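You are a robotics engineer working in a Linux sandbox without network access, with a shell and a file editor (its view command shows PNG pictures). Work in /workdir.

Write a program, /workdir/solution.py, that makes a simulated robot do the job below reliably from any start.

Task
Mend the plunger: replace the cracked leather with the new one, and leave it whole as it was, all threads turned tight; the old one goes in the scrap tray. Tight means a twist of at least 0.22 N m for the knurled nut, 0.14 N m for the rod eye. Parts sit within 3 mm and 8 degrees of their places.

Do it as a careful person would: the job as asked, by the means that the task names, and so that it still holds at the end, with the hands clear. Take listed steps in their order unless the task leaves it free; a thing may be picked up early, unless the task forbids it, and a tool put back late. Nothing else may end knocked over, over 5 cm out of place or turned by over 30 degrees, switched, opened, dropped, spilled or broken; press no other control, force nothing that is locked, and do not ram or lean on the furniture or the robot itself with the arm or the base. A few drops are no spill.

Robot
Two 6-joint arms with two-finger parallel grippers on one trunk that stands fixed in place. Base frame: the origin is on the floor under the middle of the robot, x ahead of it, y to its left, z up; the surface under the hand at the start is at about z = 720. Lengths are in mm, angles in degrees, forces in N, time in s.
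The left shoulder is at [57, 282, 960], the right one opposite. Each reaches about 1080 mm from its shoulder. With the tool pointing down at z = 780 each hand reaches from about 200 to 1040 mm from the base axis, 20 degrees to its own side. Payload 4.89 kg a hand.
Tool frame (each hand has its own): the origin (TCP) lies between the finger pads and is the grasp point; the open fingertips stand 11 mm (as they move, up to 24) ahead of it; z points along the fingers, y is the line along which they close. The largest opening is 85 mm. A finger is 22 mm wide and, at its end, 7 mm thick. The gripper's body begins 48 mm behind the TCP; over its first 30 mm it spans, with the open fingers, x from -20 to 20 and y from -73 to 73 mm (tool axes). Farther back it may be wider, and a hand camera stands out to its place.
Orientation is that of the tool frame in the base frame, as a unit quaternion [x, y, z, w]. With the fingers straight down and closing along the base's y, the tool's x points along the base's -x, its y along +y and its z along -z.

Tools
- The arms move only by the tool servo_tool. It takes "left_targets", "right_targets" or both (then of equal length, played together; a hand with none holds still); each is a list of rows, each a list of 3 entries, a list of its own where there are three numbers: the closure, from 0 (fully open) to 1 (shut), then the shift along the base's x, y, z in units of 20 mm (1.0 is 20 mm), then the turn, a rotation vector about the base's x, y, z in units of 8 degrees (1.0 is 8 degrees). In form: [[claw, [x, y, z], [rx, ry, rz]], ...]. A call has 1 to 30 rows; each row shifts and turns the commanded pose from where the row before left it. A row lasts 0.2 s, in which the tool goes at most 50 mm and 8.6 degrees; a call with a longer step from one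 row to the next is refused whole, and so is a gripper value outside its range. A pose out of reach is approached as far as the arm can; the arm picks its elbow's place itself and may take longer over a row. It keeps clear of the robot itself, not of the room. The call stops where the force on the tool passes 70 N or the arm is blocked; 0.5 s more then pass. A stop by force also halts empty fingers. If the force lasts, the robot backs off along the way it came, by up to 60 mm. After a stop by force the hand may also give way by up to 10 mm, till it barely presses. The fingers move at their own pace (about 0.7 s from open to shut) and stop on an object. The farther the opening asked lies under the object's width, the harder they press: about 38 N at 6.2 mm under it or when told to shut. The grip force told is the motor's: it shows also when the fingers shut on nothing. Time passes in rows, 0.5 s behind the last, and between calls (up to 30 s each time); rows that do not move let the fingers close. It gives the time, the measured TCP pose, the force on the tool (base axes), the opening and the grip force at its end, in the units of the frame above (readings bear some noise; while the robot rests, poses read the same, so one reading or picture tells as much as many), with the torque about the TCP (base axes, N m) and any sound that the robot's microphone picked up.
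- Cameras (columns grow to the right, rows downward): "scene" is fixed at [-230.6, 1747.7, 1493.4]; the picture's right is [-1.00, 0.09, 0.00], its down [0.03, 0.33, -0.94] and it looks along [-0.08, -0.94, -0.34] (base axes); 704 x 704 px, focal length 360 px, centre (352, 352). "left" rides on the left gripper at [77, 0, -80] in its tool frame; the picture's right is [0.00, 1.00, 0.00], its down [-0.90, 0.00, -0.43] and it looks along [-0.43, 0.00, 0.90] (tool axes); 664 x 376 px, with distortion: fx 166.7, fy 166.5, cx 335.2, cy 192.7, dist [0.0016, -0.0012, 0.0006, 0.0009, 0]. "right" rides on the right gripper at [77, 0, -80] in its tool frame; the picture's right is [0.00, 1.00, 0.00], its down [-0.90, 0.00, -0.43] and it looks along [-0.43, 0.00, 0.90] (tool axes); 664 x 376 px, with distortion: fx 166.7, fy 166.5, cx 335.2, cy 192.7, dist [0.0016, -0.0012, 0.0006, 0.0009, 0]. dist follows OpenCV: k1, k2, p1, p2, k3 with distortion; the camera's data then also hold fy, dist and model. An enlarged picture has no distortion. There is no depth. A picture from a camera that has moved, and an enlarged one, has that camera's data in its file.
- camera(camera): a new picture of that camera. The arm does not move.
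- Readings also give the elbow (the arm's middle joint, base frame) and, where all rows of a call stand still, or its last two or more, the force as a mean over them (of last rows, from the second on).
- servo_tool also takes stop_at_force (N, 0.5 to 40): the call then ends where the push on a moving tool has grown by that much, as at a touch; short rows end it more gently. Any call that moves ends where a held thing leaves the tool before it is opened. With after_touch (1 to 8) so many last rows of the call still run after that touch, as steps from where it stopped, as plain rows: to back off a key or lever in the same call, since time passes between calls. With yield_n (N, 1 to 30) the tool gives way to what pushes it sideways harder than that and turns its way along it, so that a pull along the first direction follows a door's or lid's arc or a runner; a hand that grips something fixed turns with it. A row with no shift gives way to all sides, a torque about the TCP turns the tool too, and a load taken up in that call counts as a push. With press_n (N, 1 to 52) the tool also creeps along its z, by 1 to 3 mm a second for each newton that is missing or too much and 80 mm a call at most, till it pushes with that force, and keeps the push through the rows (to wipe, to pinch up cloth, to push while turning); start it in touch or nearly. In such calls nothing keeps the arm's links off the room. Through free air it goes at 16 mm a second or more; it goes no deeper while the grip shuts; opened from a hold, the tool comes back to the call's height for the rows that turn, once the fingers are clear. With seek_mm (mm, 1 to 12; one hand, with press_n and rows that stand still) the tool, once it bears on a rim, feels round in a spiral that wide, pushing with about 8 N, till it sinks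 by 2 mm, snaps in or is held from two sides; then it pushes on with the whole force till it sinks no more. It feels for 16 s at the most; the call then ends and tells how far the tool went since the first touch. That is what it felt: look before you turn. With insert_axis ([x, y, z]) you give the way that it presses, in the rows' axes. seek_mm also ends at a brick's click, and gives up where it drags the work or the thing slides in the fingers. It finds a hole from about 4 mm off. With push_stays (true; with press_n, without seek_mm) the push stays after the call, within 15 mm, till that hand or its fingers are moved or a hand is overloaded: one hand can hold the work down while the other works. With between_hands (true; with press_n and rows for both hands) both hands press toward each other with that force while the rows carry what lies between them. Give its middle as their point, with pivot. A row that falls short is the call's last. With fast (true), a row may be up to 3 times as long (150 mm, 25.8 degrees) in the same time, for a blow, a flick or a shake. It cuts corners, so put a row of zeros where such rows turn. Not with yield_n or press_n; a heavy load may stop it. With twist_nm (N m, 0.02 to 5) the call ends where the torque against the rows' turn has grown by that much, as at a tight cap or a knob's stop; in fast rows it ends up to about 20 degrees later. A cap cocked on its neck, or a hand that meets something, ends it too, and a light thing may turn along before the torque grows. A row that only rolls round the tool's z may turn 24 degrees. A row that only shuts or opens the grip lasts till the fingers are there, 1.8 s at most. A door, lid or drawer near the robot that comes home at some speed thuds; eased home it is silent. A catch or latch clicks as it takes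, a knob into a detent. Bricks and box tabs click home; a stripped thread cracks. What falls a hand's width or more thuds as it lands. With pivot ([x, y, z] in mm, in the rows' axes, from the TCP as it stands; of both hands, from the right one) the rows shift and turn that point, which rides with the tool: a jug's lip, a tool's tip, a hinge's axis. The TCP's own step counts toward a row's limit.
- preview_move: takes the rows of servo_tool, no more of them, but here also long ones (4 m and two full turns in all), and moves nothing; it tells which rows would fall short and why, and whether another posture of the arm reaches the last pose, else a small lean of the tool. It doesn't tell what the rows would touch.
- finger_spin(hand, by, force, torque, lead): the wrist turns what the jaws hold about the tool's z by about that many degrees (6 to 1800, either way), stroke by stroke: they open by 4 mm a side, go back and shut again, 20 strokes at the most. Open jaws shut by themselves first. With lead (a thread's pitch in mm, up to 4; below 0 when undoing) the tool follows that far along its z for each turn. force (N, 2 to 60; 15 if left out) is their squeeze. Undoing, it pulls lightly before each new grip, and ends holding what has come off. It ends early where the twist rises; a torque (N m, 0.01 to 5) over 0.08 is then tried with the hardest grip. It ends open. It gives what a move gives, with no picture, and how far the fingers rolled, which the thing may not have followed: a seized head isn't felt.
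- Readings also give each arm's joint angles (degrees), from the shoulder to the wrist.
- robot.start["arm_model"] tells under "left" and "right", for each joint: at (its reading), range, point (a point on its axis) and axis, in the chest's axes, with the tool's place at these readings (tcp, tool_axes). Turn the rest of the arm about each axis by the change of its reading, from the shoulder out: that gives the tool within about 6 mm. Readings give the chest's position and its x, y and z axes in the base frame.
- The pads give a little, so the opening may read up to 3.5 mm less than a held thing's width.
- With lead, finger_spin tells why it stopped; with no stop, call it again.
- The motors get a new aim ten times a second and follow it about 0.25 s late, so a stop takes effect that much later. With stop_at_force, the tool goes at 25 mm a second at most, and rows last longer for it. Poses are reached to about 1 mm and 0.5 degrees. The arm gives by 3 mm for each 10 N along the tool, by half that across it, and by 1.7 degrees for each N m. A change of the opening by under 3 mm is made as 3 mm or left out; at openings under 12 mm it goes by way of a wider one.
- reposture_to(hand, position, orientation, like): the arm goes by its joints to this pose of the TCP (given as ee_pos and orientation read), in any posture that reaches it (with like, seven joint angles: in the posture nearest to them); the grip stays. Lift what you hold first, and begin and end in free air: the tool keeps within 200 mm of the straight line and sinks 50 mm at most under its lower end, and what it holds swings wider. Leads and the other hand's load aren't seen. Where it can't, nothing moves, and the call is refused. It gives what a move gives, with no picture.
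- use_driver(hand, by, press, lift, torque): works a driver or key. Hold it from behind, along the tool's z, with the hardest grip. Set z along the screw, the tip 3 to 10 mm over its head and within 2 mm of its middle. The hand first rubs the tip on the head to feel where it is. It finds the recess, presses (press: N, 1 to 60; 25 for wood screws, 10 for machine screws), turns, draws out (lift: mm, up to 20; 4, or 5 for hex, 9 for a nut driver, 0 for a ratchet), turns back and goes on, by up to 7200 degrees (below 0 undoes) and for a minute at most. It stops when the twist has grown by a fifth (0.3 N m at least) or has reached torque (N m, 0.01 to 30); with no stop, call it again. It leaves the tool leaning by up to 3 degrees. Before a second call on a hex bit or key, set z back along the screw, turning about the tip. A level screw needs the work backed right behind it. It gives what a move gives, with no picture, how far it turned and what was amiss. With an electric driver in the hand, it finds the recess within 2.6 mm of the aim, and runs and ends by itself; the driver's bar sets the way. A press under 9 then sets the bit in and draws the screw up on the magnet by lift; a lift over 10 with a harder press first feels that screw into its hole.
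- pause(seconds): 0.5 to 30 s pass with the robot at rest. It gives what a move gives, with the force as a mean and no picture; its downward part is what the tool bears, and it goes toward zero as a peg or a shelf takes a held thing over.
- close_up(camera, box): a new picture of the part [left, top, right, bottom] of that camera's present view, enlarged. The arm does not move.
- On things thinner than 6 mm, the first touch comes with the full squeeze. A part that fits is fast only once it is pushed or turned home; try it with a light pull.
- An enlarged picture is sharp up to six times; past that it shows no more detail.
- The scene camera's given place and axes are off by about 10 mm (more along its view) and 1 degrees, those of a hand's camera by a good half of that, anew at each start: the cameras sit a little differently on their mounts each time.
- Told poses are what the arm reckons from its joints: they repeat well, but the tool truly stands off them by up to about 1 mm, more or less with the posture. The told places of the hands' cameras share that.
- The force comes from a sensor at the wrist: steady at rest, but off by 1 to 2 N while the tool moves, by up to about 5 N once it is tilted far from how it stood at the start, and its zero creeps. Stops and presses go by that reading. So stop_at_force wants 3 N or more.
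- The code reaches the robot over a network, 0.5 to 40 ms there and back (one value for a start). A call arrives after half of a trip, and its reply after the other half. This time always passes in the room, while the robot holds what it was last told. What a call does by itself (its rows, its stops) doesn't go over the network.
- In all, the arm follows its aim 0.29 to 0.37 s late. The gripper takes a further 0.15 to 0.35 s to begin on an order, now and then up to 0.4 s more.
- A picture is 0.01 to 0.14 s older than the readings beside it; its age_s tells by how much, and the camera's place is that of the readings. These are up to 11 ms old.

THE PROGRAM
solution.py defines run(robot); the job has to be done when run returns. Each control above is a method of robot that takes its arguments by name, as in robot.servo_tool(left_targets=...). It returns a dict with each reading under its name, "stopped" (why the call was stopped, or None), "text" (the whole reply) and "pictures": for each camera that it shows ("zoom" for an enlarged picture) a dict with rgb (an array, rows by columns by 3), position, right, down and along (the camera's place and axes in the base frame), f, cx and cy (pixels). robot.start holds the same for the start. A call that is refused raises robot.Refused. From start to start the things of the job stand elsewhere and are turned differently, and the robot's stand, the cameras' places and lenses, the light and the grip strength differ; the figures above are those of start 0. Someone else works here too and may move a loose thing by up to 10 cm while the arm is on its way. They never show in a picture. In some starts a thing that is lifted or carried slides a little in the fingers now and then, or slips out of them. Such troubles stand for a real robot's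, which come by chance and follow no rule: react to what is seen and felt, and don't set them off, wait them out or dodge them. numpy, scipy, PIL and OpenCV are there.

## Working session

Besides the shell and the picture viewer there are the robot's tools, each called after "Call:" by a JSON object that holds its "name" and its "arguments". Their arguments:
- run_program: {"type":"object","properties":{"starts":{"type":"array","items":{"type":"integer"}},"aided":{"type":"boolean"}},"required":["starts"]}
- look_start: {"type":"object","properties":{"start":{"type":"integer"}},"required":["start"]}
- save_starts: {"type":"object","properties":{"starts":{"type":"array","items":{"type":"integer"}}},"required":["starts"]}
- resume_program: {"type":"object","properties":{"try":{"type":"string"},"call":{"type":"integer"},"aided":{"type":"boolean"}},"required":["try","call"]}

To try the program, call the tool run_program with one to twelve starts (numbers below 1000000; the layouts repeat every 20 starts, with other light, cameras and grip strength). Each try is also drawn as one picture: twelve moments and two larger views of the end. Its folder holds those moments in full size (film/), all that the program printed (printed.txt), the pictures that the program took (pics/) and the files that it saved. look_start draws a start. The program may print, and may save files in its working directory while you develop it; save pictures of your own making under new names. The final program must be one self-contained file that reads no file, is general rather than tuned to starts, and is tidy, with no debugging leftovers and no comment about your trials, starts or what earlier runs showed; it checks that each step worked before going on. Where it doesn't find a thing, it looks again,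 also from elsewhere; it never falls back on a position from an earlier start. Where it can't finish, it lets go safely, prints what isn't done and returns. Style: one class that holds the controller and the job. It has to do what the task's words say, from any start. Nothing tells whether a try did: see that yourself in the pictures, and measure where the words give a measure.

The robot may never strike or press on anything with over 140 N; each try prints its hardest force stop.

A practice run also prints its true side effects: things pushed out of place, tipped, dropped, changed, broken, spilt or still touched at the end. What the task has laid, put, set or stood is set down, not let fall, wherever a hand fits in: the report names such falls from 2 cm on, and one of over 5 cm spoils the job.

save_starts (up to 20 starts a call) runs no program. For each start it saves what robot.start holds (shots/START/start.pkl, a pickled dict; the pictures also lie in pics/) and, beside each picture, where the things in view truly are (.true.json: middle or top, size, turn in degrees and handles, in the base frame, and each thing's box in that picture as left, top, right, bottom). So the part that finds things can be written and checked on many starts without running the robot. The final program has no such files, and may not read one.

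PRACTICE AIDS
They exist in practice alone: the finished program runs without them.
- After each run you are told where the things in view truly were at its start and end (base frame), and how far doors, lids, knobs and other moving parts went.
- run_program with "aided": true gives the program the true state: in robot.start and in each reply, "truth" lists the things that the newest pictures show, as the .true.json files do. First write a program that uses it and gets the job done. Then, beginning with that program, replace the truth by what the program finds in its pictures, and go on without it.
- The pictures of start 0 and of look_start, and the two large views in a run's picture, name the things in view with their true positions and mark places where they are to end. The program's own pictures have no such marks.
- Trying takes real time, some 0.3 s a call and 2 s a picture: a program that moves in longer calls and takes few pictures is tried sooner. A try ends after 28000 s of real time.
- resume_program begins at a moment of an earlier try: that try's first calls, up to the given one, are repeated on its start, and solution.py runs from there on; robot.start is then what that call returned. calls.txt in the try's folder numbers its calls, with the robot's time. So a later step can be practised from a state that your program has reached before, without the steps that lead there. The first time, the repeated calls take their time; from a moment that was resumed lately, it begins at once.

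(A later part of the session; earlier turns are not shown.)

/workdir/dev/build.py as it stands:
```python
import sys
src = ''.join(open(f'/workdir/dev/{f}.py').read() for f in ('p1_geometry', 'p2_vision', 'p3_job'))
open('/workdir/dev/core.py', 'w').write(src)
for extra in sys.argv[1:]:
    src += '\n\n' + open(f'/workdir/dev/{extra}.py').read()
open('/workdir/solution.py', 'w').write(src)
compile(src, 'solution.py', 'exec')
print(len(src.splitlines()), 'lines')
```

Call:
{"name": "run_program", "arguments": {"starts": [9606,9117,9808,9707,9505,9002,9014,9019], "aided": true}}

```text
start 9606: the program ran to its end; ended at 1014 s after 563 calls; force stops 0; side effects: none; picture: runs/031_start9606/film.png
truly, at the start (base frame, mm): new leather middle [707.0, -197.0, 740.0], turned -103.0 degrees; follower ring middle [650.0, 30.0, 794.0], turned -90.0 degrees; valve disc middle [650.0, 30.0, 829.0], turned -90.0 degrees; valve weight middle [650.0, 30.0, 844.0], turned -90.0 degrees; knurled nut middle [650.0, 30.0, 816.0], turned -90.0 degrees; rod eye middle [650.0, 30.0, 887.0], turned -90.0 degrees; cracked leather middle [650.0, 30.0, 785.0], turned -90.0 degrees; scrap tin top [677.0, 347.0, 724.0], turned -87.0 degrees; scrap tray middle [677.0, 347.0, 732.0], turned -87.0 degrees
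truly, at the end (base frame, mm): new leather middle [651.0, 30.0, 785.0], turned -109.0 degrees; follower ring middle [650.0, 31.0, 794.0], turned -166.0 degrees; valve disc middle [650.0, 29.0, 829.0], turned -89.0 degrees; valve weight middle [651.0, 29.0, 844.0], turned -89.0 degrees; knurled nut middle [650.0, 30.0, 816.0], turned 46.0 degrees; rod eye middle [650.0, 30.0, 887.0], turned -92.0 degrees; cracked leather middle [676.0, 345.0, 734.0], turned -75.0 degrees; scrap tin top [677.0, 347.0, 724.0], turned -87.0 degrees
Trying again: the knurled nut slipped out of the fingers.
Trying again: the new leather slipped out of the fingers.
Trying again: the follower ring slipped out of the fingers.
Trying again: the knurled nut slipped out of the fingers.
The knurled nut has taken a twist of 0.59 N m.
The rod eye has taken a twist of 0.45 N m.
The plunger is mended, and the old leather lies in the scrap tray.

start 9117: the program ran to its end; ended at 1264 s after 745 calls; force stops 0; side effects: none; picture: runs/031_start9117/film.png
truly, at the start (base frame, mm): new leather middle [675.0, -266.0, 740.0], turned -66.0 degrees; follower ring middle [650.0, -20.0, 794.0], turned -90.0 degrees; valve disc middle [650.0, -20.0, 829.0], turned -90.0 degrees; valve weight middle [650.0, -20.0, 844.0], turned -90.0 degrees; knurled nut middle [650.0, -20.0, 816.0], turned -90.0 degrees; rod eye middle [650.0, -20.0, 887.0], turned -90.0 degrees; cracked leather middle [650.0, -20.0, 785.0], turned -90.0 degrees; scrap tin top [731.0, 309.0, 724.0], turned -102.0 degrees; leather board middle [675.0, -266.0, 725.0], turned -66.0 degrees; scrap tray middle [731.0, 309.0, 732.0], turned -102.0 degrees; plunger stand middle [650.0, -20.0, 797.0], turned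 -90.0 degrees
truly, at the end (base frame, mm): new leather middle [650.0, -19.0, 785.0], turned -62.0 degrees; follower ring middle [650.0, -19.0, 794.0], turned -89.0 degrees; valve disc middle [651.0, -19.0, 829.0], turned -89.0 degrees; valve weight middle [650.0, -20.0, 844.0], turned -89.0 degrees; knurled nut middle [650.0, -20.0, 816.0], turned 153.0 degrees; rod eye middle [650.0, -20.0, 887.0], turned -93.0 degrees; cracked leather middle [730.0, 307.0, 734.0], turned -73.0 degrees; scrap tin top [731.0, 309.0, 724.0], turned -102.0 degrees
truly, parts that move: cream market box lid turns from 90 (shut) to 0 (open) degrees: 0 at the start, 0 to 0 on the way, 0 at the end; cream market box lid flap turns from 90 (shut) to 0 (open) degrees: 0 at the start, 0 to 0 on the way, 0 at the end
Trying again: the rod eye slipped out of the fingers.
Trying again: the knurled nut slipped out of the fingers.
Trying again: the new leather slipped out of the fingers.
Trying again: the fingers missed the knurled nut.
Trying again: the knurled nut does not catch on its thread.
Trying again: the knurled nut slipped out of the fingers.
Trying again: the knurled nut slipped out of the fingers.
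Trying again: the right hand has no free way.
The knurled nut has taken a twist of 0.57 N m.
Trying again: the rod eye slipped out of the fingers.
The rod eye has taken a twist of 0.73 N m.
The plunger is mended, and the old leather lies in the scrap tray.

start 9808: the program ran to its end; ended at 1054 s after 585 calls; force stops 0; side effects: none; picture: runs/031_start9808/film.png
truly, at the start (base frame, mm): new leather middle [727.0, -262.0, 740.0], turned -65.0 degrees; follower ring middle [700.0, -70.0, 794.0], turned -90.0 degrees; valve disc middle [700.0, -70.0, 829.0], turned -90.0 degrees; valve weight middle [700.0, -70.0, 844.0], turned -90.0 degrees; knurled nut middle [700.0, -70.0, 816.0], turned -90.0 degrees; rod eye middle [700.0, -70.0, 887.0], turned -90.0 degrees; cracked leather middle [700.0, -70.0, 785.0], turned -90.0 degrees; scrap tin top [730.0, 280.0, 724.0], turned -101.0 degrees; leather board middle [727.0, -262.0, 725.0], turned -65.0 degrees; pump leaflet middle [959.0, -382.0, 853.0], turned -94.0 degrees; blackcurrant jam jar middle [861.0, -748.0, 969.0], turned -174.0 degrees
truly, at the end (base frame, mm): new leather middle [701.0, -70.0, 785.0], turned -66.0 degrees; follower ring middle [700.0, -70.0, 794.0], turned -97.0 degrees; valve disc middle [701.0, -70.0, 829.0], turned 52.0 degrees; valve weight middle [701.0, -70.0, 844.0], turned -165.0 degrees; rod eye middle [700.0, -70.0, 887.0], turned -91.0 degrees; cracked leather middle [729.0, 279.0, 734.0], turned -86.0 degrees; scrap tin top [730.0, 280.0, 724.0], turned -101.0 degrees
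truly, parts that move: cream market box left lid wing turns from 90 (shut) to 0 (open) degrees: 0 at the start, 0 to 0 on the way, 0 at the end; cream market box lid turns from 90 (shut) to 0 (open) degrees: 0 at the start, 0 to 0 on the way, 0 at the end; cream market box lid flap turns from 90 (shut) to 0 (open) degrees: 0 at the start, 0 to 0 on the way, 0 at the end
Trying again: the rod eye slipped out of the fingers.
Trying again: the valve weight slipped out of the fingers.
Trying again: the valve disc slipped out of the fingers.
Trying again: the knurled nut slipped out of the fingers.
Trying again: the knurled nut does not catch on its thread.
The knurled nut has taken a twist of 0.54 N m.
The rod eye has taken a twist of 0.83 N m.
The plunger is mended, and the old leather lies in the scrap tray.

start 9707: the program ran to its end; ended at 965 s after 514 calls; force stops 0; side effects: none; picture: runs/031_start9707/film.png
truly, at the start (base frame, mm): new leather middle [745.0, -365.0, 740.0], turned -66.0 degrees; follower ring middle [700.0, -170.0, 794.0], turned -90.0 degrees; valve disc middle [700.0, -170.0, 829.0], turned -90.0 degrees; valve weight middle [700.0, -170.0, 844.0], turned -90.0 degrees; knurled nut middle [700.0, -170.0, 816.0], turned -90.0 degrees; rod eye middle [700.0, -170.0, 887.0], turned -90.0 degrees; cracked leather middle [700.0, -170.0, 785.0], turned -90.0 degrees; scrap tin top [752.0, 163.0, 724.0], turned -118.0 degrees
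truly, at the end (base frame, mm): new leather middle [700.0, -170.0, 785.0], turned 86.0 degrees; follower ring middle [700.0, -170.0, 794.0], turned -91.0 degrees; valve disc middle [700.0, -170.0, 829.0], turned -90.0 degrees; valve weight middle [700.0, -169.0, 844.0], turned -89.0 degrees; knurled nut middle [700.0, -170.0, 816.0], turned 63.0 degrees; rod eye middle [700.0, -170.0, 887.0], turned -91.0 degrees; cracked leather middle [750.0, 163.0, 734.0], turned 153.0 degrees; scrap tin top [752.0, 163.0, 724.0], turned -118.0 degrees
Trying again: the cracked leather slipped out of the fingers.
Trying again: the new leather slipped out of the fingers.
Trying again: the right hand has no free way.
Then the right hand has no free way.
The knurled nut has taken a twist of 0.55 N m.
The rod eye has taken a twist of 0.49 N m.
The plunger is mended, and the old leather lies in the scrap tray.

start 9505: the program ran to its end; ended at 1163 s after 670 calls; force stops 0; side effects: none; picture: runs/031_start9505/film.png
truly, at the start (base frame, mm): new leather middle [755.0, -313.0, 740.0], turned -74.0 degrees; follower ring middle [700.0, -120.0, 794.0], turned -90.0 degrees; valve disc middle [700.0, -120.0, 829.0], turned -90.0 degrees; valve weight middle [700.0, -120.0, 844.0], turned -90.0 degrees; knurled nut middle [700.0, -120.0, 816.0], turned -90.0 degrees; rod eye middle [700.0, -120.0, 887.0], turned -90.0 degrees; cracked leather middle [700.0, -120.0, 785.0], turned -90.0 degrees; scrap tin top [771.0, 197.0, 724.0], turned -81.0 degrees; leather board middle [755.0, -313.0, 725.0], turned -74.0 degrees; plunger stand middle [700.0, -120.0, 797.0], turned -90.0 degrees
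truly, at the end (base frame, mm): new leather middle [701.0, -120.0, 785.0], turned -134.0 degrees; follower ring middle [700.0, -120.0, 794.0], turned 163.0 degrees; valve disc middle [700.0, -120.0, 829.0], turned -90.0 degrees; valve weight middle [700.0, -120.0, 844.0], turned -90.0 degrees; knurled nut middle [700.0, -120.0, 816.0], turned 168.0 degrees; rod eye middle [700.0, -120.0, 887.0], turned -92.0 degrees; cracked leather middle [772.0, 194.0, 734.0], turned -177.0 degrees; scrap tin top [771.0, 197.0, 724.0], turned -81.0 degrees
truly, parts that move: cream market box left lid wing turns from 90 (shut) to 0 (open) degrees: 0 at the start, 0 to 0 on the way, 0 at the end; cream market box lid turns from 90 (shut) to 0 (open) degrees: 0 at the start, 0 to 0 on the way, 0 at the end; cream market box lid flap turns from 90 (shut) to 0 (open) degrees: 0 at the start, 0 to 0 on the way, 0 at the end
Trying again: the cracked leather slipped out of the fingers.
Trying again: the follower ring slipped out of the fingers.
Trying again: the knurled nut slipped out of the fingers.
Trying again: the fingers missed the knurled nut.
Trying again: the knurled nut does not catch on its thread.
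The knurled nut has taken a twist of 0.71 N m.
Trying again: the rod eye slipped out of the fingers.
The rod eye has taken a twist of 0.88 N m.
The plunger is mended, and the old leather lies in the scrap tray.

start 9002: the program ran to its end; ended at 1037 s after 591 calls; force stops 0; side effects: none; picture: runs/031_start9002/film.png
truly, at the start (base frame, mm): new leather middle [691.0, -343.0, 740.0], turned -72.0 degrees; follower ring middle [650.0, -120.0, 794.0], turned -90.0 degrees; valve disc middle [650.0, -120.0, 829.0], turned -90.0 degrees; valve weight middle [650.0, -120.0, 844.0], turned -90.0 degrees; knurled nut middle [650.0, -120.0, 816.0], turned -90.0 degrees; rod eye middle [650.0, -120.0, 887.0], turned -90.0 degrees; cracked leather middle [650.0, -120.0, 785.0], turned -90.0 degrees; scrap tin top [676.0, 200.0, 724.0], turned -107.0 degrees; scrap tray middle [676.0, 200.0, 732.0], turned -107.0 degrees
truly, at the end (base frame, mm): new leather middle [650.0, -120.0, 785.0], turned -75.0 degrees; follower ring middle [650.0, -120.0, 794.0], turned 27.0 degrees; valve disc middle [649.0, -121.0, 829.0], turned -87.0 degrees; valve weight middle [650.0, -121.0, 844.0], turned -89.0 degrees; knurled nut middle [650.0, -120.0, 816.0], turned 51.0 degrees; rod eye middle [650.0, -120.0, 887.0], turned -93.0 degrees; cracked leather middle [676.0, 198.0, 734.0], turned -82.0 degrees; scrap tin top [676.0, 200.0, 724.0], turned -107.0 degrees
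truly, parts that move: cream market box left lid wing turns from 90 (shut) to 0 (open) degrees: 0 at the start, 0 to 0 on the way, 0 at the end; cream market box lid turns from 90 (shut) to 0 (open) degrees: 0 at the start, 0 to 0 on the way, 0 at the end; cream market box lid flap turns from 90 (shut) to 0 (open) degrees: 0 at the start, 0 to 0 on the way, 0 at the end
Trying again: the rod eye slipped out of the fingers.
Trying again: the valve disc slipped out of the fingers.
Trying again: the cracked leather slipped out of the fingers.
Trying again: the follower ring slipped out of the fingers.
The knurled nut has taken a twist of 0.54 N m.
The rod eye has taken a twist of 0.67 N m.
The plunger is mended, and the old leather lies in the scrap tray.

start 9014: the program ran to its end; ended at 1052 s after 606 calls; force stops 0; side effects: none; picture: runs/031_start9014/film.png
truly, at the start (base frame, mm): new leather middle [665.0, 286.0, 740.0], turned 81.0 degrees; follower ring middle [750.0, 70.0, 794.0], turned 90.0 degrees; valve disc middle [750.0, 70.0, 829.0], turned 90.0 degrees; valve weight middle [750.0, 70.0, 844.0], turned 90.0 degrees; rod eye middle [750.0, 70.0, 887.0], turned 90.0 degrees; cracked leather middle [750.0, 70.0, 785.0], turned 90.0 degrees; scrap tin top [670.0, -252.0, 724.0], turned 68.0 degrees; pump leaflet middle [490.0, 390.0, 853.0], turned 90.0 degrees
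truly, at the end (base frame, mm): new leather middle [750.0, 69.0, 785.0], turned 77.0 degrees; follower ring middle [750.0, 69.0, 794.0], turned -68.0 degrees; valve disc middle [751.0, 69.0, 829.0], turned 91.0 degrees; valve weight middle [750.0, 69.0, 844.0], turned -161.0 degrees; knurled nut middle [750.0, 70.0, 816.0], turned 50.0 degrees; rod eye middle [750.0, 70.0, 887.0], turned 89.0 degrees; cracked leather middle [669.0, -251.0, 734.0], turned 72.0 degrees; scrap tin top [670.0, -252.0, 724.0], turned 68.0 degrees; pump leaflet middle [490.0, 390.0, 853.0], turned 90.0 degrees
Trying again: the rod eye slipped out of the fingers.
Trying again: the valve weight slipped out of the fingers.
Trying again: the knurled nut slipped out of the fingers.
Trying again: the follower ring slipped out of the fingers.
Trying again: the fingers met something beside the follower ring.
Trying again: the fingers met something beside the follower ring.
Trying again: the knurled nut does not catch on its thread.
The knurled nut has taken a twist of 0.58 N m.
The rod eye has taken a twist of 0.43 N m.
The plunger is mended, and the old leather lies in the scrap tray.

start 9019: the program ran to its end; ended at 950 s after 536 calls; force stops 0; side effects: none; picture: runs/031_start9019/film.png
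truly, at the start (base frame, mm): new leather middle [679.0, -354.0, 740.0], turned -87.0 degrees; follower ring middle [650.0, -120.0, 794.0], turned -90.0 degrees; valve disc middle [650.0, -120.0, 829.0], turned -90.0 degrees; valve weight middle [650.0, -120.0, 844.0], turned -90.0 degrees; knurled nut middle [650.0, -120.0, 816.0], turned -90.0 degrees; rod eye middle [650.0, -120.0, 887.0], turned -90.0 degrees; cracked leather middle [650.0, -120.0, 785.0], turned -90.0 degrees; scrap tin top [689.0, 215.0, 724.0], turned -109.0 degrees
truly, at the end (base frame, mm): new leather middle [650.0, -120.0, 785.0], turned -88.0 degrees; follower ring middle [650.0, -119.0, 794.0], turned 171.0 degrees; valve disc middle [650.0, -119.0, 829.0], turned -85.0 degrees; valve weight middle [651.0, -120.0, 844.0], turned 152.0 degrees; knurled nut middle [650.0, -120.0, 816.0], turned 62.0 degrees; rod eye middle [650.0, -120.0, 887.0], turned -91.0 degrees; cracked leather middle [692.0, 213.0, 734.0], turned -149.0 degrees; scrap tin top [689.0, 215.0, 724.0], turned -109.0 degrees
Trying again: the valve weight slipped out of the fingers.
Trying again: the follower ring slipped out of the fingers.
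Trying again: the cracked leather slipped out of the fingers.
Trying again: the follower ring slipped out of the fingers.
Trying again: the follower ring slipped out of the fingers.
The knurled nut has taken a twist of 0.53 N m.
The rod eye has taken a twist of 0.62 N m.
The plunger is mended, and the old leather lies in the scrap tray.
```

```bash
cd /workdir; python3 dev/build.py; for s in 9707 9117; do echo == $s; n=$(grep -n "no free way" runs/031_start$s/log.txt | head -1 | cut -d: -f1); sed -n "$((n-14)),$((n+14))p" runs/031_start$s/log.txt | cut -c1-200; done
```

```text
1432 lines
== 9707
 501.2     travel>glide r 12 [59.5, 44.2, 0.2, -0.2, 0.1, -89.9] -> [775.0, -111.4, 900.4, -89.9, -4.9] F [-0.6, 0.3, -0.2] M [-0.02, -0.08, 0.03] op 85.1 0.1 
 502.1     travel>glide r 1 [-1.0, -0.8, -24.7, -0.1, -0.1, 0.0] -> [773.5, -112.7, 876.1, -90.0, -4.9] F [-0.7, 0.1, -0.3] M [0.01, -0.1, 0.04] op 85.1 0.1 
 502.1   guess new leather #67 n 125 score [0.7, 0.7, 0.7] colour 0.72 err [-0.3, 0.6, -0.2] slant 33.7/34 OK cpu 9.8
 502.1 PLAN new leather bench ('right', [0.55, 180.11, -17.0, 16.69]) cpu 0.5
 514.0     travel>glide r 3 [0.0, 0.0, 117.1, -0.0, -0.1, 0.0] -> [773.7, -112.5, 993.5, -89.9, -4.9] F [-0.8, -0.2, -0.2] M [0.05, -0.1, 0.04] op 71.8 0.1 
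 522.3     travel>glide r 34 [6.0, -37.9, -0.3, 2.5, -2.3, 270.0] -> [780.5, -150.0, 992.9, 179.9, -17.0] F [-1.5, -0.2, 0.3] M [0.06, -0.21, 0.07] op 71.8 0.1 
 523.8     travel>glide r 4 [-0.8, -0.4, -179.7, 0.0, -0.0, 0.2] -> [780.3, -150.0, 813.7, 180.4, -17.0] F [-1.3, -0.3, 0.3] M [0.08, -0.17, 0.08] op 71.8 0.0 
 523.8   guess new leather #68 n 1 score [0.73] colour 0.20 err [-0.4, 0.3, -0.6] slant 33.9/34 OK cpu 0.1
 524.9     take>glide r 1 [-0.6, -0.8, -8.5, 0.1, -0.0, -0.2] -> [778.9, -151.0, 805.5, 179.8, -16.9] F [-1.4, -0.3, 0.3] M [0.07, -0.21, 0.08] op 71.8 0.0 
 525.8     glide>glide r 1 [0.8, 0.2, -0.3, 0.1, 0.1, 0.3] -> [780.0, -151.1, 804.6, 180.4, -16.9] F [-1.5, -0.4, 0.6] M [0.09, -0.23, 0.05] op 71.8 0.2 
 528.9     take>sink r 12 [0.0, 0.0, -49.5, 0.0, 0.0, 0.0] -> [780.2, -151.2, 755.7, 180.4, -16.9] F [-1.4, -0.5, 0.5] M [0.11, -0.21, 0.06] op 71.8 0.0 
 530.9     grip>open_to r 1 [0.0, 0.0, 0.0, 0.0, 0.0, 0.0] -> [780.5, -151.2, 756.1, 180.4, -16.9] F [-0.3, -0.3, 3.2] M [0.01, 0.0, 0.01] op 52.4 12.5 
 532.2 TRUTH MOVED new leather [774.0, -151.0, 743.0] -> [774.0, -151.0, 755.0] tilt 34
 532.2     lift>rise r 3 [0.0, 0.0, 12.0, 0.0, 0.0, 0.0] -> [780.2, -151.0, 767.3, 180.4, -16.9] F [0.2, 0.3, -0.4] M [-0.05, 0.05, 0.01] op 52.4 12.1 H err [-0.7, 0.0, -0.4] slant 33.9/34 yaw 160.0 
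 532.2 TROUBLE the right hand has no free way []
 535.2     lift>rise r 3 [0.0, 0.0, 12.0, 0.0, 0.0, 0.0] -> [780.2, -151.1, 780.0, 180.4, -16.9] F [0.2, 0.0, -0.8] M [-0.03, 0.05, -0.03] op 52.4 12.7 H err [-0.7, -0.0, 0.3] slant 33.9/34 yaw 160.0 
 539.2     let_go>sink r 14 [0.0, 0.0, -34.5, 0.0, 0.0, 0.0] -> [780.1, -151.2, 756.1, 180.4, -16.9] F [0.1, 0.0, 0.2] M [0.01, -0.05, -0.01] op 52.4 12.8 H err [-0.8, -0.1, -0.6] slant 33.9/34 yaw 16
 540.7     release>open_to r 1 [0.0, 0.0, 0.0, 0.0, 0.0, 0.0] -> [780.1, -151.2, 756.1, 180.4, -16.9] F [-0.3, 0.1, -0.1] M [-0.02, -0.04, 0.0] op 71.4 0.0 
 543.8     release>rise r 12 [0.0, 0.0, 56.8, 0.0, 0.0, 0.0] -> [780.0, -150.9, 813.1, 180.4, -16.9] F [0.1, 0.4, -0.7] M [-0.07, 0.04, 0.01] op 71.4 0.0 
 543.8 RELEASED new leather err [-0.8, -0.1, 0.4] slant 33.9/34
 543.8   guess new leather #69 n 1 score [0.75] colour 0.21 err [-0.2, 0.5, 0.3] slant 34.4/34 OK cpu 0.1
 543.8 PLAN new leather bench ('right', [0.41, 179.37, 0.0, 34.44]) cpu 0.4
 545.8     travel>glide r 3 [-2.4, 0.3, -0.1, -0.6, -16.9, -1.0] -> [777.3, -150.4, 812.7, 179.2, -0.2] F [1.1, 0.1, -0.7] M [-0.03, 0.17, -0.01] op 71.4 0.0 
 545.8   guess new leather #70 n 1 score [0.75] colour 0.15 err [-0.5, 0.5, -0.1] slant 34.4/34 OK cpu 0.1
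 546.8     take>glide r 1 [-0.0, -0.2, -7.7, 0.2, -0.2, 0.2] -> [777.6, -150.3, 804.7, 179.2, -0.2] F [0.7, 0.4, -0.4] M [-0.08, 0.12, 0.0] op 71.4 0.1 
 550.3     take>sink r 14 [0.0, 0.0, -47.8, 0.0, 0.0, 0.0] -> [777.4, -150.4, 757.3, 179.2, -0.2] F [0.7, 0.0, -0.3] M [-0.01, 0.13, -0.01] op 71.4 0.1 
 551.8     grip>open_to r 1 [0.0, 0.0, 0.0, 0.0, 0.0, 0.0] -> [777.5, -150.4, 757.7, 179.2, -0.1] F [0.2, 0.2, 2.2] M [-0.07, -0.02, 0.0] op 52.4 10.4 
 553.1 TRUTH MOVED new leather [774.0, -150.0, 743.0] -> [775.0, -150.0, 755.0] tilt 34
 553.1     lift>rise r 3 [0.0, 0.0, 12.0, 0.0, 0.0, 0.0] -> [778.1, -150.3, 769.2, 179.2, -0.1] F [-0.3, 0.5, -0.8] M [-0.09, -0.06, -0.02] op 52.1 10.4 H err [-0.9, -0.3, -0.6] slant 34.4/34 yaw 161.
== 9117
 845.5   guess knurled nut #140 n 54 score [0.35, 0.27, 0.26] colour 0.41 err [78.5, 3.0, 24.0] slant 0.0/0 REJECTED cpu 1.7
 845.5   guess knurled nut #141 n 9 score [0.33, 0.33, 0.31] colour 0.43 err [4.1, 11.2, 0.0] slant 0.0/0 REJECTED cpu 0.3
 845.5   guess knurled nut #142 n 9 score [0.08, 0.08, 0.08] colour 0.37 err [-60.2, -55.5, 10.5] slant 90.0/0 REJECTED cpu 0.2
 852.0     travel>glide r 8 [41.1, 285.8, -179.5, 0.2, -9.7, 0.0] -> [476.4, 6.6, 866.2, -0.2, -4.8] F [0.4, 0.1, 0.0] M [-0.03, 0.07, 0.0] op 85.2 0.0 
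 852.0   guess knurled nut #143 n 55 score [0.8, 0.7, 0.69] colour 0.87 err [-0.8, 0.8, 0.0] slant 0.0/0 OK cpu 3.3
 852.0 PLAN knurled nut rod ('right', [0.63, -90.0, 0.0, 0.0]) cpu 1.1
 859.6     travel>glide r 12 [40.8, 4.2, -60.2, 3.2, 3.1, -89.8] -> [517.7, 11.6, 805.7, -89.9, -0.2] F [-0.3, 0.3, -0.2] M [-0.06, -0.02, 0.01] op 49.1 0.1 
 859.6   guess knurled nut #144 n 1 score [0.75] colour 0.95 err [-0.6, 1.0, 0.0] slant 0.0/0 OK cpu 0.1
 860.5     take>glide r 1 [-0.3, -0.6, -7.7, 0.2, -0.0, -0.1] -> [518.1, 10.6, 799.0, -89.7, -0.2] F [-0.7, 0.3, -0.3] M [-0.06, -0.09, -0.01] op 49.1 0.0 
 861.4     glide>glide r 1 [-0.7, 0.4, -1.0, 0.2, 0.1, -0.3] -> [516.6, 11.3, 797.6, -90.2, 0.3] F [-0.1, -0.3, -0.2] M [0.01, 0.01, 0.0] op 49.1 0.1 
 865.0     take>sink r 15 [0.0, 0.0, -53.0, 0.0, 0.0, 0.0] -> [516.8, 11.5, 744.7, -90.2, 0.3] F [-0.6, 0.1, -0.3] M [-0.04, -0.08, 0.0] op 49.1 0.1 
 867.1     grip>open_to r 1 [0.0, 0.0, 0.0, 0.0, 0.0, 0.0] -> [516.7, 11.5, 744.8, -90.2, 0.3] F [-0.4, 0.0, -0.3] M [-0.01, -0.04, -0.01] op 34.3 34.6 
 868.3 TRUTH MOVED knurled nut [517.0, 10.0, 727.0] -> [517.0, 10.0, 739.0] tilt 0
 868.3     lift>rise r 3 [0.0, 0.0, 12.0, 0.0, 0.0, 0.0] -> [516.3, 11.2, 756.8, -90.2, 0.3] F [1.0, -0.1, -1.2] M [0.0, 0.15, -0.01] op 34.3 34.5 H err [-0.7, 0.7, 0.0] slant 0.0/0 yaw 61.0 
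 868.3 TROUBLE the right hand has no free way []
 871.4     lift>rise r 3 [0.0, 0.0, 12.0, 0.0, 0.0, 0.0] -> [516.8, 11.8, 768.3, -90.2, 0.3] F [0.1, 0.8, -1.6] M [-0.04, 0.03, -0.01] op 34.3 34.4 H err [-0.2, 1.3, 0.5] slant 0.0/0 yaw 61.0 
 874.5     travel>glide r 4 [-87.5, 29.2, 42.5, -0.0, -0.0, 0.2] -> [428.9, 40.3, 811.4, -90.2, 0.3] F [0.0, 0.0, -0.9] M [0.0, 0.01, -0.01] op 34.3 34.8 H err [-0.1, 0.8, 0.6] slant 0.0/0 yaw 61.0 
 875.4     put>glide r 1 [0.4, 0.7, -4.6, -0.0, -0.0, 0.2] -> [429.5, 41.4, 806.3, -89.7, 0.3] F [0.2, -0.1, -1.5] M [0.0, 0.03, -0.01] op 34.3 34.5 H err [-0.5, 0.9, 0.5] slant 0.0/0 yaw 62.0 
 879.5     lower>sink r 24 [0.0, 0.0, -73.5, 0.0, 0.0, 0.0] -> [429.7, 41.2, 744.9, -89.7, 0.3] F [0.4, 0.3, -0.3] M [-0.02, 0.06, 0.0] op 34.3 34.5 H err [-0.3, 0.7, 0.1] slant 0.0/0 yaw 62.0 stopped
 880.9     release>open_to r 1 [0.0, 0.0, 0.0, 0.0, 0.0, 0.0] -> [429.6, 41.2, 744.9, -89.7, 0.3] F [0.4, 0.2, -0.3] M [-0.03, 0.07, 0.01] op 49.6 0.0 
 884.2     release>rise r 13 [0.0, 0.0, 61.1, 0.0, 0.0, 0.0] -> [429.1, 41.0, 805.4, -89.7, 0.3] F [0.0, 0.3, -0.5] M [-0.04, 0.0, -0.02] op 49.6 0.0 
 884.2 RELEASED knurled nut err [-0.3, 0.7, 0.1] slant 0.0/0
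 884.2   guess knurled nut #145 n 1 score [0.79] colour 0.92 err [-0.8, 0.1, 0.0] slant 0.0/0 OK cpu 0.0
 884.2 PLAN knurled nut rod ('right', [0.57, -89.51, 0.0, 0.0]) cpu 0.6
 884.2   guess knurled nut #146 n 1 score [0.79] colour 0.87 err [-0.8, 0.1, 0.0] slant 0.0/0 OK cpu 0.1
 885.8     take>glide r 1 [0.1, -0.9, -7.4, -0.3, -0.0, 0.2] -> [429.8, 40.1, 798.5, -89.7, -0.2] F [0.4, 0.2, 0.1] M [-0.03, 0.06, 0.0] op 49.6 0.0 
 889.5     take>sink r 15 [0.0, 0.0, -53.9, 0.0, 0.0, 0.0] -> [429.5, 40.3, 744.5, -89.7, -0.2] F [0.3, -0.4, -0.1] M [0.07, 0.04, -0.01] op 49.6 0.1 
 891.5     grip>open_to r 1 [0.0, 0.0, 0.0, 0.0, 0.0, 0.0] -> [429.4, 40.3, 744.6, -89.7, -0.2] F [-0.1, -0.1, 0.6] M [-0.02, 0.03, 0.0] op 34.3 34.7 
 892.8 TRUTH MOVED knurled nut [430.0, 40.0, 727.0] -> [430.0, 40.0, 739.0] tilt 0
```

```bash
cd /workdir; grep -h -E "TROUBLE|DROP" runs/031_start9117/log.txt | cut -c1-150; echo; n=$(grep -n "met something" runs/031_start9014/log.txt | head -1 | cut -d: -f1); sed -n "$((n-12)),$((n+30))p" runs/031_start9014/log.txt | cut -c1-190; ls runs/031_start9707 | head -20
```

```text
 128.4 DROP rod eye [586.8, -43.9, 792.3]
 129.7 TROUBLE the rod eye slipped out of the fingers [('rod eye', [557.0, -39.0, 736.0], 83)]
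 340.3 DROP knurled nut [627.5, 51.7, 767.2]
 341.5 TROUBLE the knurled nut slipped out of the fingers [('knurled nut', [628.0, 91.0, 727.0], 180)]
 477.9 DROP new leather [588.6, -6.6, 771.0]
 479.1 TROUBLE the new leather slipped out of the fingers [('new leather', [575.0, -5.0, 743.0], 32)]
 617.0 TROUBLE the fingers missed the knurled nut [('knurled nut', [628.0, 91.0, 727.0], 180)]
 669.7 TROUBLE the knurled nut does not catch on its thread [('knurled nut', [650.0, -19.0, 820.0], 180)]
 758.4 TROUBLE the knurled nut slipped out of the fingers [('knurled nut', [422.0, 41.0, 727.0], 0)]
 781.5 TROUBLE the knurled nut slipped out of the fingers [('knurled nut', [518.0, 10.0, 727.0], 0)]
 868.3 TROUBLE the right hand has no free way []
1096.9 DROP rod eye [648.7, 51.8, 781.8]
1098.1 TROUBLE the rod eye slipped out of the fingers [('rod eye', [650.0, 57.0, 767.0], 12)]

 418.9     let_go>open_to r 1 [0.0, 0.0, 0.0, 0.0, 0.0, 0.0] -> [708.6, -2.3, 807.5, 14.5, -44.0] F [0.0, -0.1, -0.4] M [0.05, -0.04, 0.03] op 60.5 0.0 
 419.9     let_go>rise r 2 [0.0, 0.0, 8.5, 0.0, 0.0, 0.0] -> [708.7, -2.3, 815.7, 14.5, -44.0] F [0.2, -0.3, -0.8] M [0.07, -0.05, 0.04] op 60.5 0.0 
 421.9     travel>glide r 6 [-38.7, 2.7, 55.0, -4.9, 38.6, -14.5] -> [670.0, -0.4, 872.0, 0.2, -4.7] F [0.7, -0.4, 1.7] M [-0.02, 0.29, 0.02] op 85.3 0.0 
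 421.9   guess follower ring #65 n 54 score [0.75, 0.67, 0.64] colour 0.72 err [-0.4, -0.7, -0.0] slant 90.0/90 OK cpu 2.2
 427.3     travel>glide r 12 [41.8, 10.2, 4.4, -0.5, -0.2, -90.0] -> [712.1, 8.8, 876.0, -89.9, -5.0] F [-0.1, -0.5, 1.6] M [-0.01, 0.17, 0.0] op 85.3 0.0 
 427.3   guess follower ring #66 n 55 score [0.69, 0.67, 0.62] colour 0.30 err [-0.3, -0.6, -0.0] slant 90.0/90 OK cpu 3.9
 427.3 PLAN follower ring bench ('right', [4.75, -4.38, -35.0, -35.0]) cpu 2.1
 436.4     travel>glide r 12 [-9.0, -35.7, -5.0, -20.0, -18.7, 85.5] -> [702.3, -27.2, 871.9, -4.3, -35.1] F [0.0, 0.2, 0.5] M [-0.06, 0.08, -0.02] op 44.3 0.0 
 437.5     travel>glide r 2 [0.8, 0.3, -60.9, -0.0, 0.1, -0.1] -> [703.2, -26.8, 810.1, -4.5, -34.9] F [0.3, -0.3, 0.4] M [-0.02, 0.12, 0.02] op 44.3 0.1 
 437.5   guess follower ring #67 n 1 score [0.69] colour 0.53 err [-0.3, 0.1, -0.0] slant 90.0/90 OK cpu 0.1
 438.4     take>glide r 1 [-0.1, 0.5, -7.1, -0.1, -0.0, 0.2] -> [703.0, -25.8, 803.1, -4.1, -35.1] F [-0.3, 0.1, 0.7] M [-0.06, 0.05, 0.0] op 44.3 0.1 
 441.4     take>sink r 14 [0.0, 0.0, -47.8, 0.0, 0.0, 0.0] -> [703.2, -25.8, 761.3, -4.1, -35.0] F [0.6, 0.0, 1.4] M [-0.04, 0.12, -0.02] op 44.3 0.0 stopped in row 12 (right hand): the forc
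 441.4 TROUBLE the fingers met something beside the follower ring [('follower ring', [712.0, -27.0, 743.0], 90)]
 442.2     let_go>open_to r 1 [0.0, 0.0, 0.0, 0.0, 0.0, 0.0] -> [703.2, -25.8, 761.3, -4.1, -35.1] F [0.4, -0.2, 1.3] M [-0.03, 0.13, 0.0] op 44.3 0.1 
 445.0     let_go>rise r 11 [0.0, 0.0, 54.7, 0.0, 0.0, 0.0] -> [702.9, -25.6, 816.1, -4.2, -35.0] F [0.0, 0.0, -0.2] M [-0.06, 0.01, 0.0] op 44.3 0.1 
 445.0   guess follower ring #68 n 1 score [0.74] colour 0.51 err [-0.4, 0.8, -0.0] slant 90.0/90 OK cpu 0.0
 445.0 PLAN follower ring bench ('right', [5.01, 176.96, 35.0, 35.0]) cpu 2.3
 453.1     travel>glide r 25 [-0.0, -0.2, -5.1, -43.9, 2.8, 181.1] -> [702.5, -26.0, 811.4, 177.0, 35.1] F [0.1, -0.2, 0.3] M [-0.02, 0.08, 0.01] op 44.3 0.1 
 453.1   guess follower ring #69 n 1 score [0.7] colour 0.63 err [-0.3, 0.2, -0.0] slant 90.0/90 OK cpu 0.0
 454.0     take>glide r 1 [0.6, -0.3, -8.4, 0.4, 0.0, -0.0] -> [703.5, -25.9, 803.2, 176.8, 35.1] F [0.5, -0.1, 0.2] M [-0.02, 0.11, -0.01] op 44.3 0.0 
 456.9     take>sink r 14 [0.0, 0.0, -47.9, 0.0, 0.0, 0.0] -> [703.6, -26.0, 761.0, 176.8, 35.0] F [0.4, -0.1, 1.0] M [-0.04, 0.11, -0.01] op 44.3 0.1 stopped in row 12 (right hand): the for
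 456.9 TROUBLE the fingers met something beside the follower ring [('follower ring', [712.0, -27.0, 743.0], 90)]
 457.7     let_go>open_to r 1 [0.0, 0.0, 0.0, 0.0, 0.0, 0.0] -> [703.6, -26.0, 761.0, 176.9, 35.1] F [0.3, -0.2, 0.7] M [-0.03, 0.11, -0.01] op 44.3 0.1 
 460.6     let_go>rise r 11 [0.0, 0.0, 55.0, 0.0, 0.0, 0.0] -> [703.1, -26.3, 816.1, 176.9, 35.1] F [0.7, -0.3, -0.1] M [-0.01, 0.11, 0.01] op 44.3 0.1 
 460.6   guess follower ring #70 n 1 score [0.69] colour 0.55 err [-0.3, -0.2, -0.0] slant 90.0/90 OK cpu 0.0
 460.6 PLAN follower ring bench ('right', [5.11, 116.94, 0.0, 0.0]) cpu 2.5
 465.6     travel>glide r 9 [8.6, -0.9, -5.1, 18.2, 28.1, -60.0] -> [712.5, -27.1, 810.7, 116.5, -0.2] F [-0.1, -0.3, 1.4] M [-0.04, 0.18, 0.01] op 68.5 0.0 
 465.6   guess follower ring #71 n 1 score [0.68] colour 0.34 err [-0.6, -0.0, -0.0] slant 90.0/90 OK cpu 0.1
 466.4     take>glide r 1 [-1.1, 0.1, -7.7, -0.3, 0.0, 0.4] -> [711.6, -27.6, 802.7, 117.1, 0.3] F [0.4, -0.5, 2.2] M [0.0, 0.23, 0.04] op 68.5 0.1 
 469.9     take>sink r 14 [0.0, 0.0, -48.1, 0.0, 0.0, 0.0] -> [711.8, -27.4, 755.6, 117.1, 0.3] F [0.1, -0.2, 2.1] M [-0.06, 0.2, 0.04] op 68.5 0.2 
 471.9     grip>open_to r 1 [0.0, 0.0, 0.0, 0.0, 0.0, 0.0] -> [711.7, -26.4, 754.3, 117.2, 0.2] F [0.3, -0.6, 0.1] M [-0.05, 0.03, 0.01] op 54.0 36.8 
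 473.1 TRUTH MOVED follower ring [712.0, -27.0, 743.0] -> [711.0, -27.0, 755.0] tilt 90
 473.1     lift>rise r 3 [0.0, 0.0, 12.0, 0.0, 0.0, 0.0] -> [711.6, -26.6, 766.8, 117.1, 0.2] F [0.2, -0.3, -3.0] M [0.05, 0.03, -0.03] op 54.0 36.8 H err [0.8, 0.0, 0.5] slant 90.0/90 yaw 1
 474.5     travel>glide r 2 [0.0, 0.0, 30.0, 0.1, -0.1, 0.0] -> [711.7, -26.6, 796.8, 117.1, 0.2] F [0.3, -0.6, -2.9] M [0.09, 0.05, -0.02] op 54.0 35.6 H err [-0.1, 0.0, 0.5] slant 90.0/90 
 476.8     travel>glide r 8 [-202.5, 36.2, 23.5, 0.2, 0.0, 47.9] -> [509.1, 9.0, 819.5, 164.9, -0.0] F [0.6, -0.3, -2.8] M [0.07, 0.09, -0.01] op 54.0 36.0 H err [0.5, -0.1, 0.2] slant 89.6/
 477.6     put>glide r 1 [0.1, 0.6, -3.2, -0.2, 0.0, 0.1] -> [508.7, 9.6, 816.9, 164.8, -0.1] F [0.3, -0.2, -2.1] M [0.04, 0.03, -0.01] op 54.0 36.5 H err [1.0, -0.5, 0.6] slant 89.5/90 yaw 
 481.8     lower>sink r 25 [0.0, 0.0, -74.5, 0.0, 0.0, 0.0] -> [509.1, 9.3, 754.3, 164.8, -0.1] F [0.1, -0.4, -2.1] M [0.06, 0.02, -0.01] op 54.0 37.1 H err [0.4, 0.2, -0.0] slant 89.5/90 ya
 483.1     release>open_to r 1 [0.0, 0.0, 0.0, 0.0, 0.0, 0.0] -> [509.1, 9.3, 754.4, 165.3, -0.3] F [0.0, -0.3, -0.2] M [0.03, 0.01, -0.02] op 68.0 0.1 
 486.1     release>rise r 12 [0.0, 0.0, 56.7, 0.0, 0.0, 0.0] -> [508.9, 9.4, 810.8, 165.3, -0.3] F [-0.1, -0.3, -1.0] M [0.05, 0.0, -0.02] op 68.0 0.0 
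 486.1 RELEASED follower ring err [1.4, 0.2, -0.0] slant 89.5/90
 486.1   guess follower ring #72 n 1 score [0.73] colour 0.29 err [-0.1, 0.2, 0.1] slant 89.5/90 OK cpu 0.0
 486.1 PLAN follower ring bench ('right', [0.21, 134.62, 48.0, -41.51]) cpu 0.4
 488.9     travel>glide r 8 [-18.9, 17.9, 0.4, -24.1, -41.2, -30.7] -> [489.8, 27.4, 810.4, 134.3, 48.0] F [-0.1, 0.0, -1.7] M [-0.05, -0.11, -0.07] op 60.1 0.0 
calls.txt
film
film.png
log.txt
ov_001_guess_stand.jpg
ov_002_calibrate_stand.jpg
ov_003_calibrate_stand.jpg
ov_004_calibrate_stand.jpg
ov_005_calibrate_stand.jpg
ov_006_calibrate_stand.jpg
ov_007_calibrate_stand.jpg
ov_008_calibrate_stand.jpg
ov_009_calibrate_stand.jpg
ov_010_calibrate_stand.jpg
ov_011_calibrate_stand.jpg
ov_012_calibrate_stand.jpg
ov_013_calibrate_stand.jpg
ov_014_calibrate_stand.jpg
ov_015_calibrate_stand.jpg
ov_016_calibrate_stand.jpg
```

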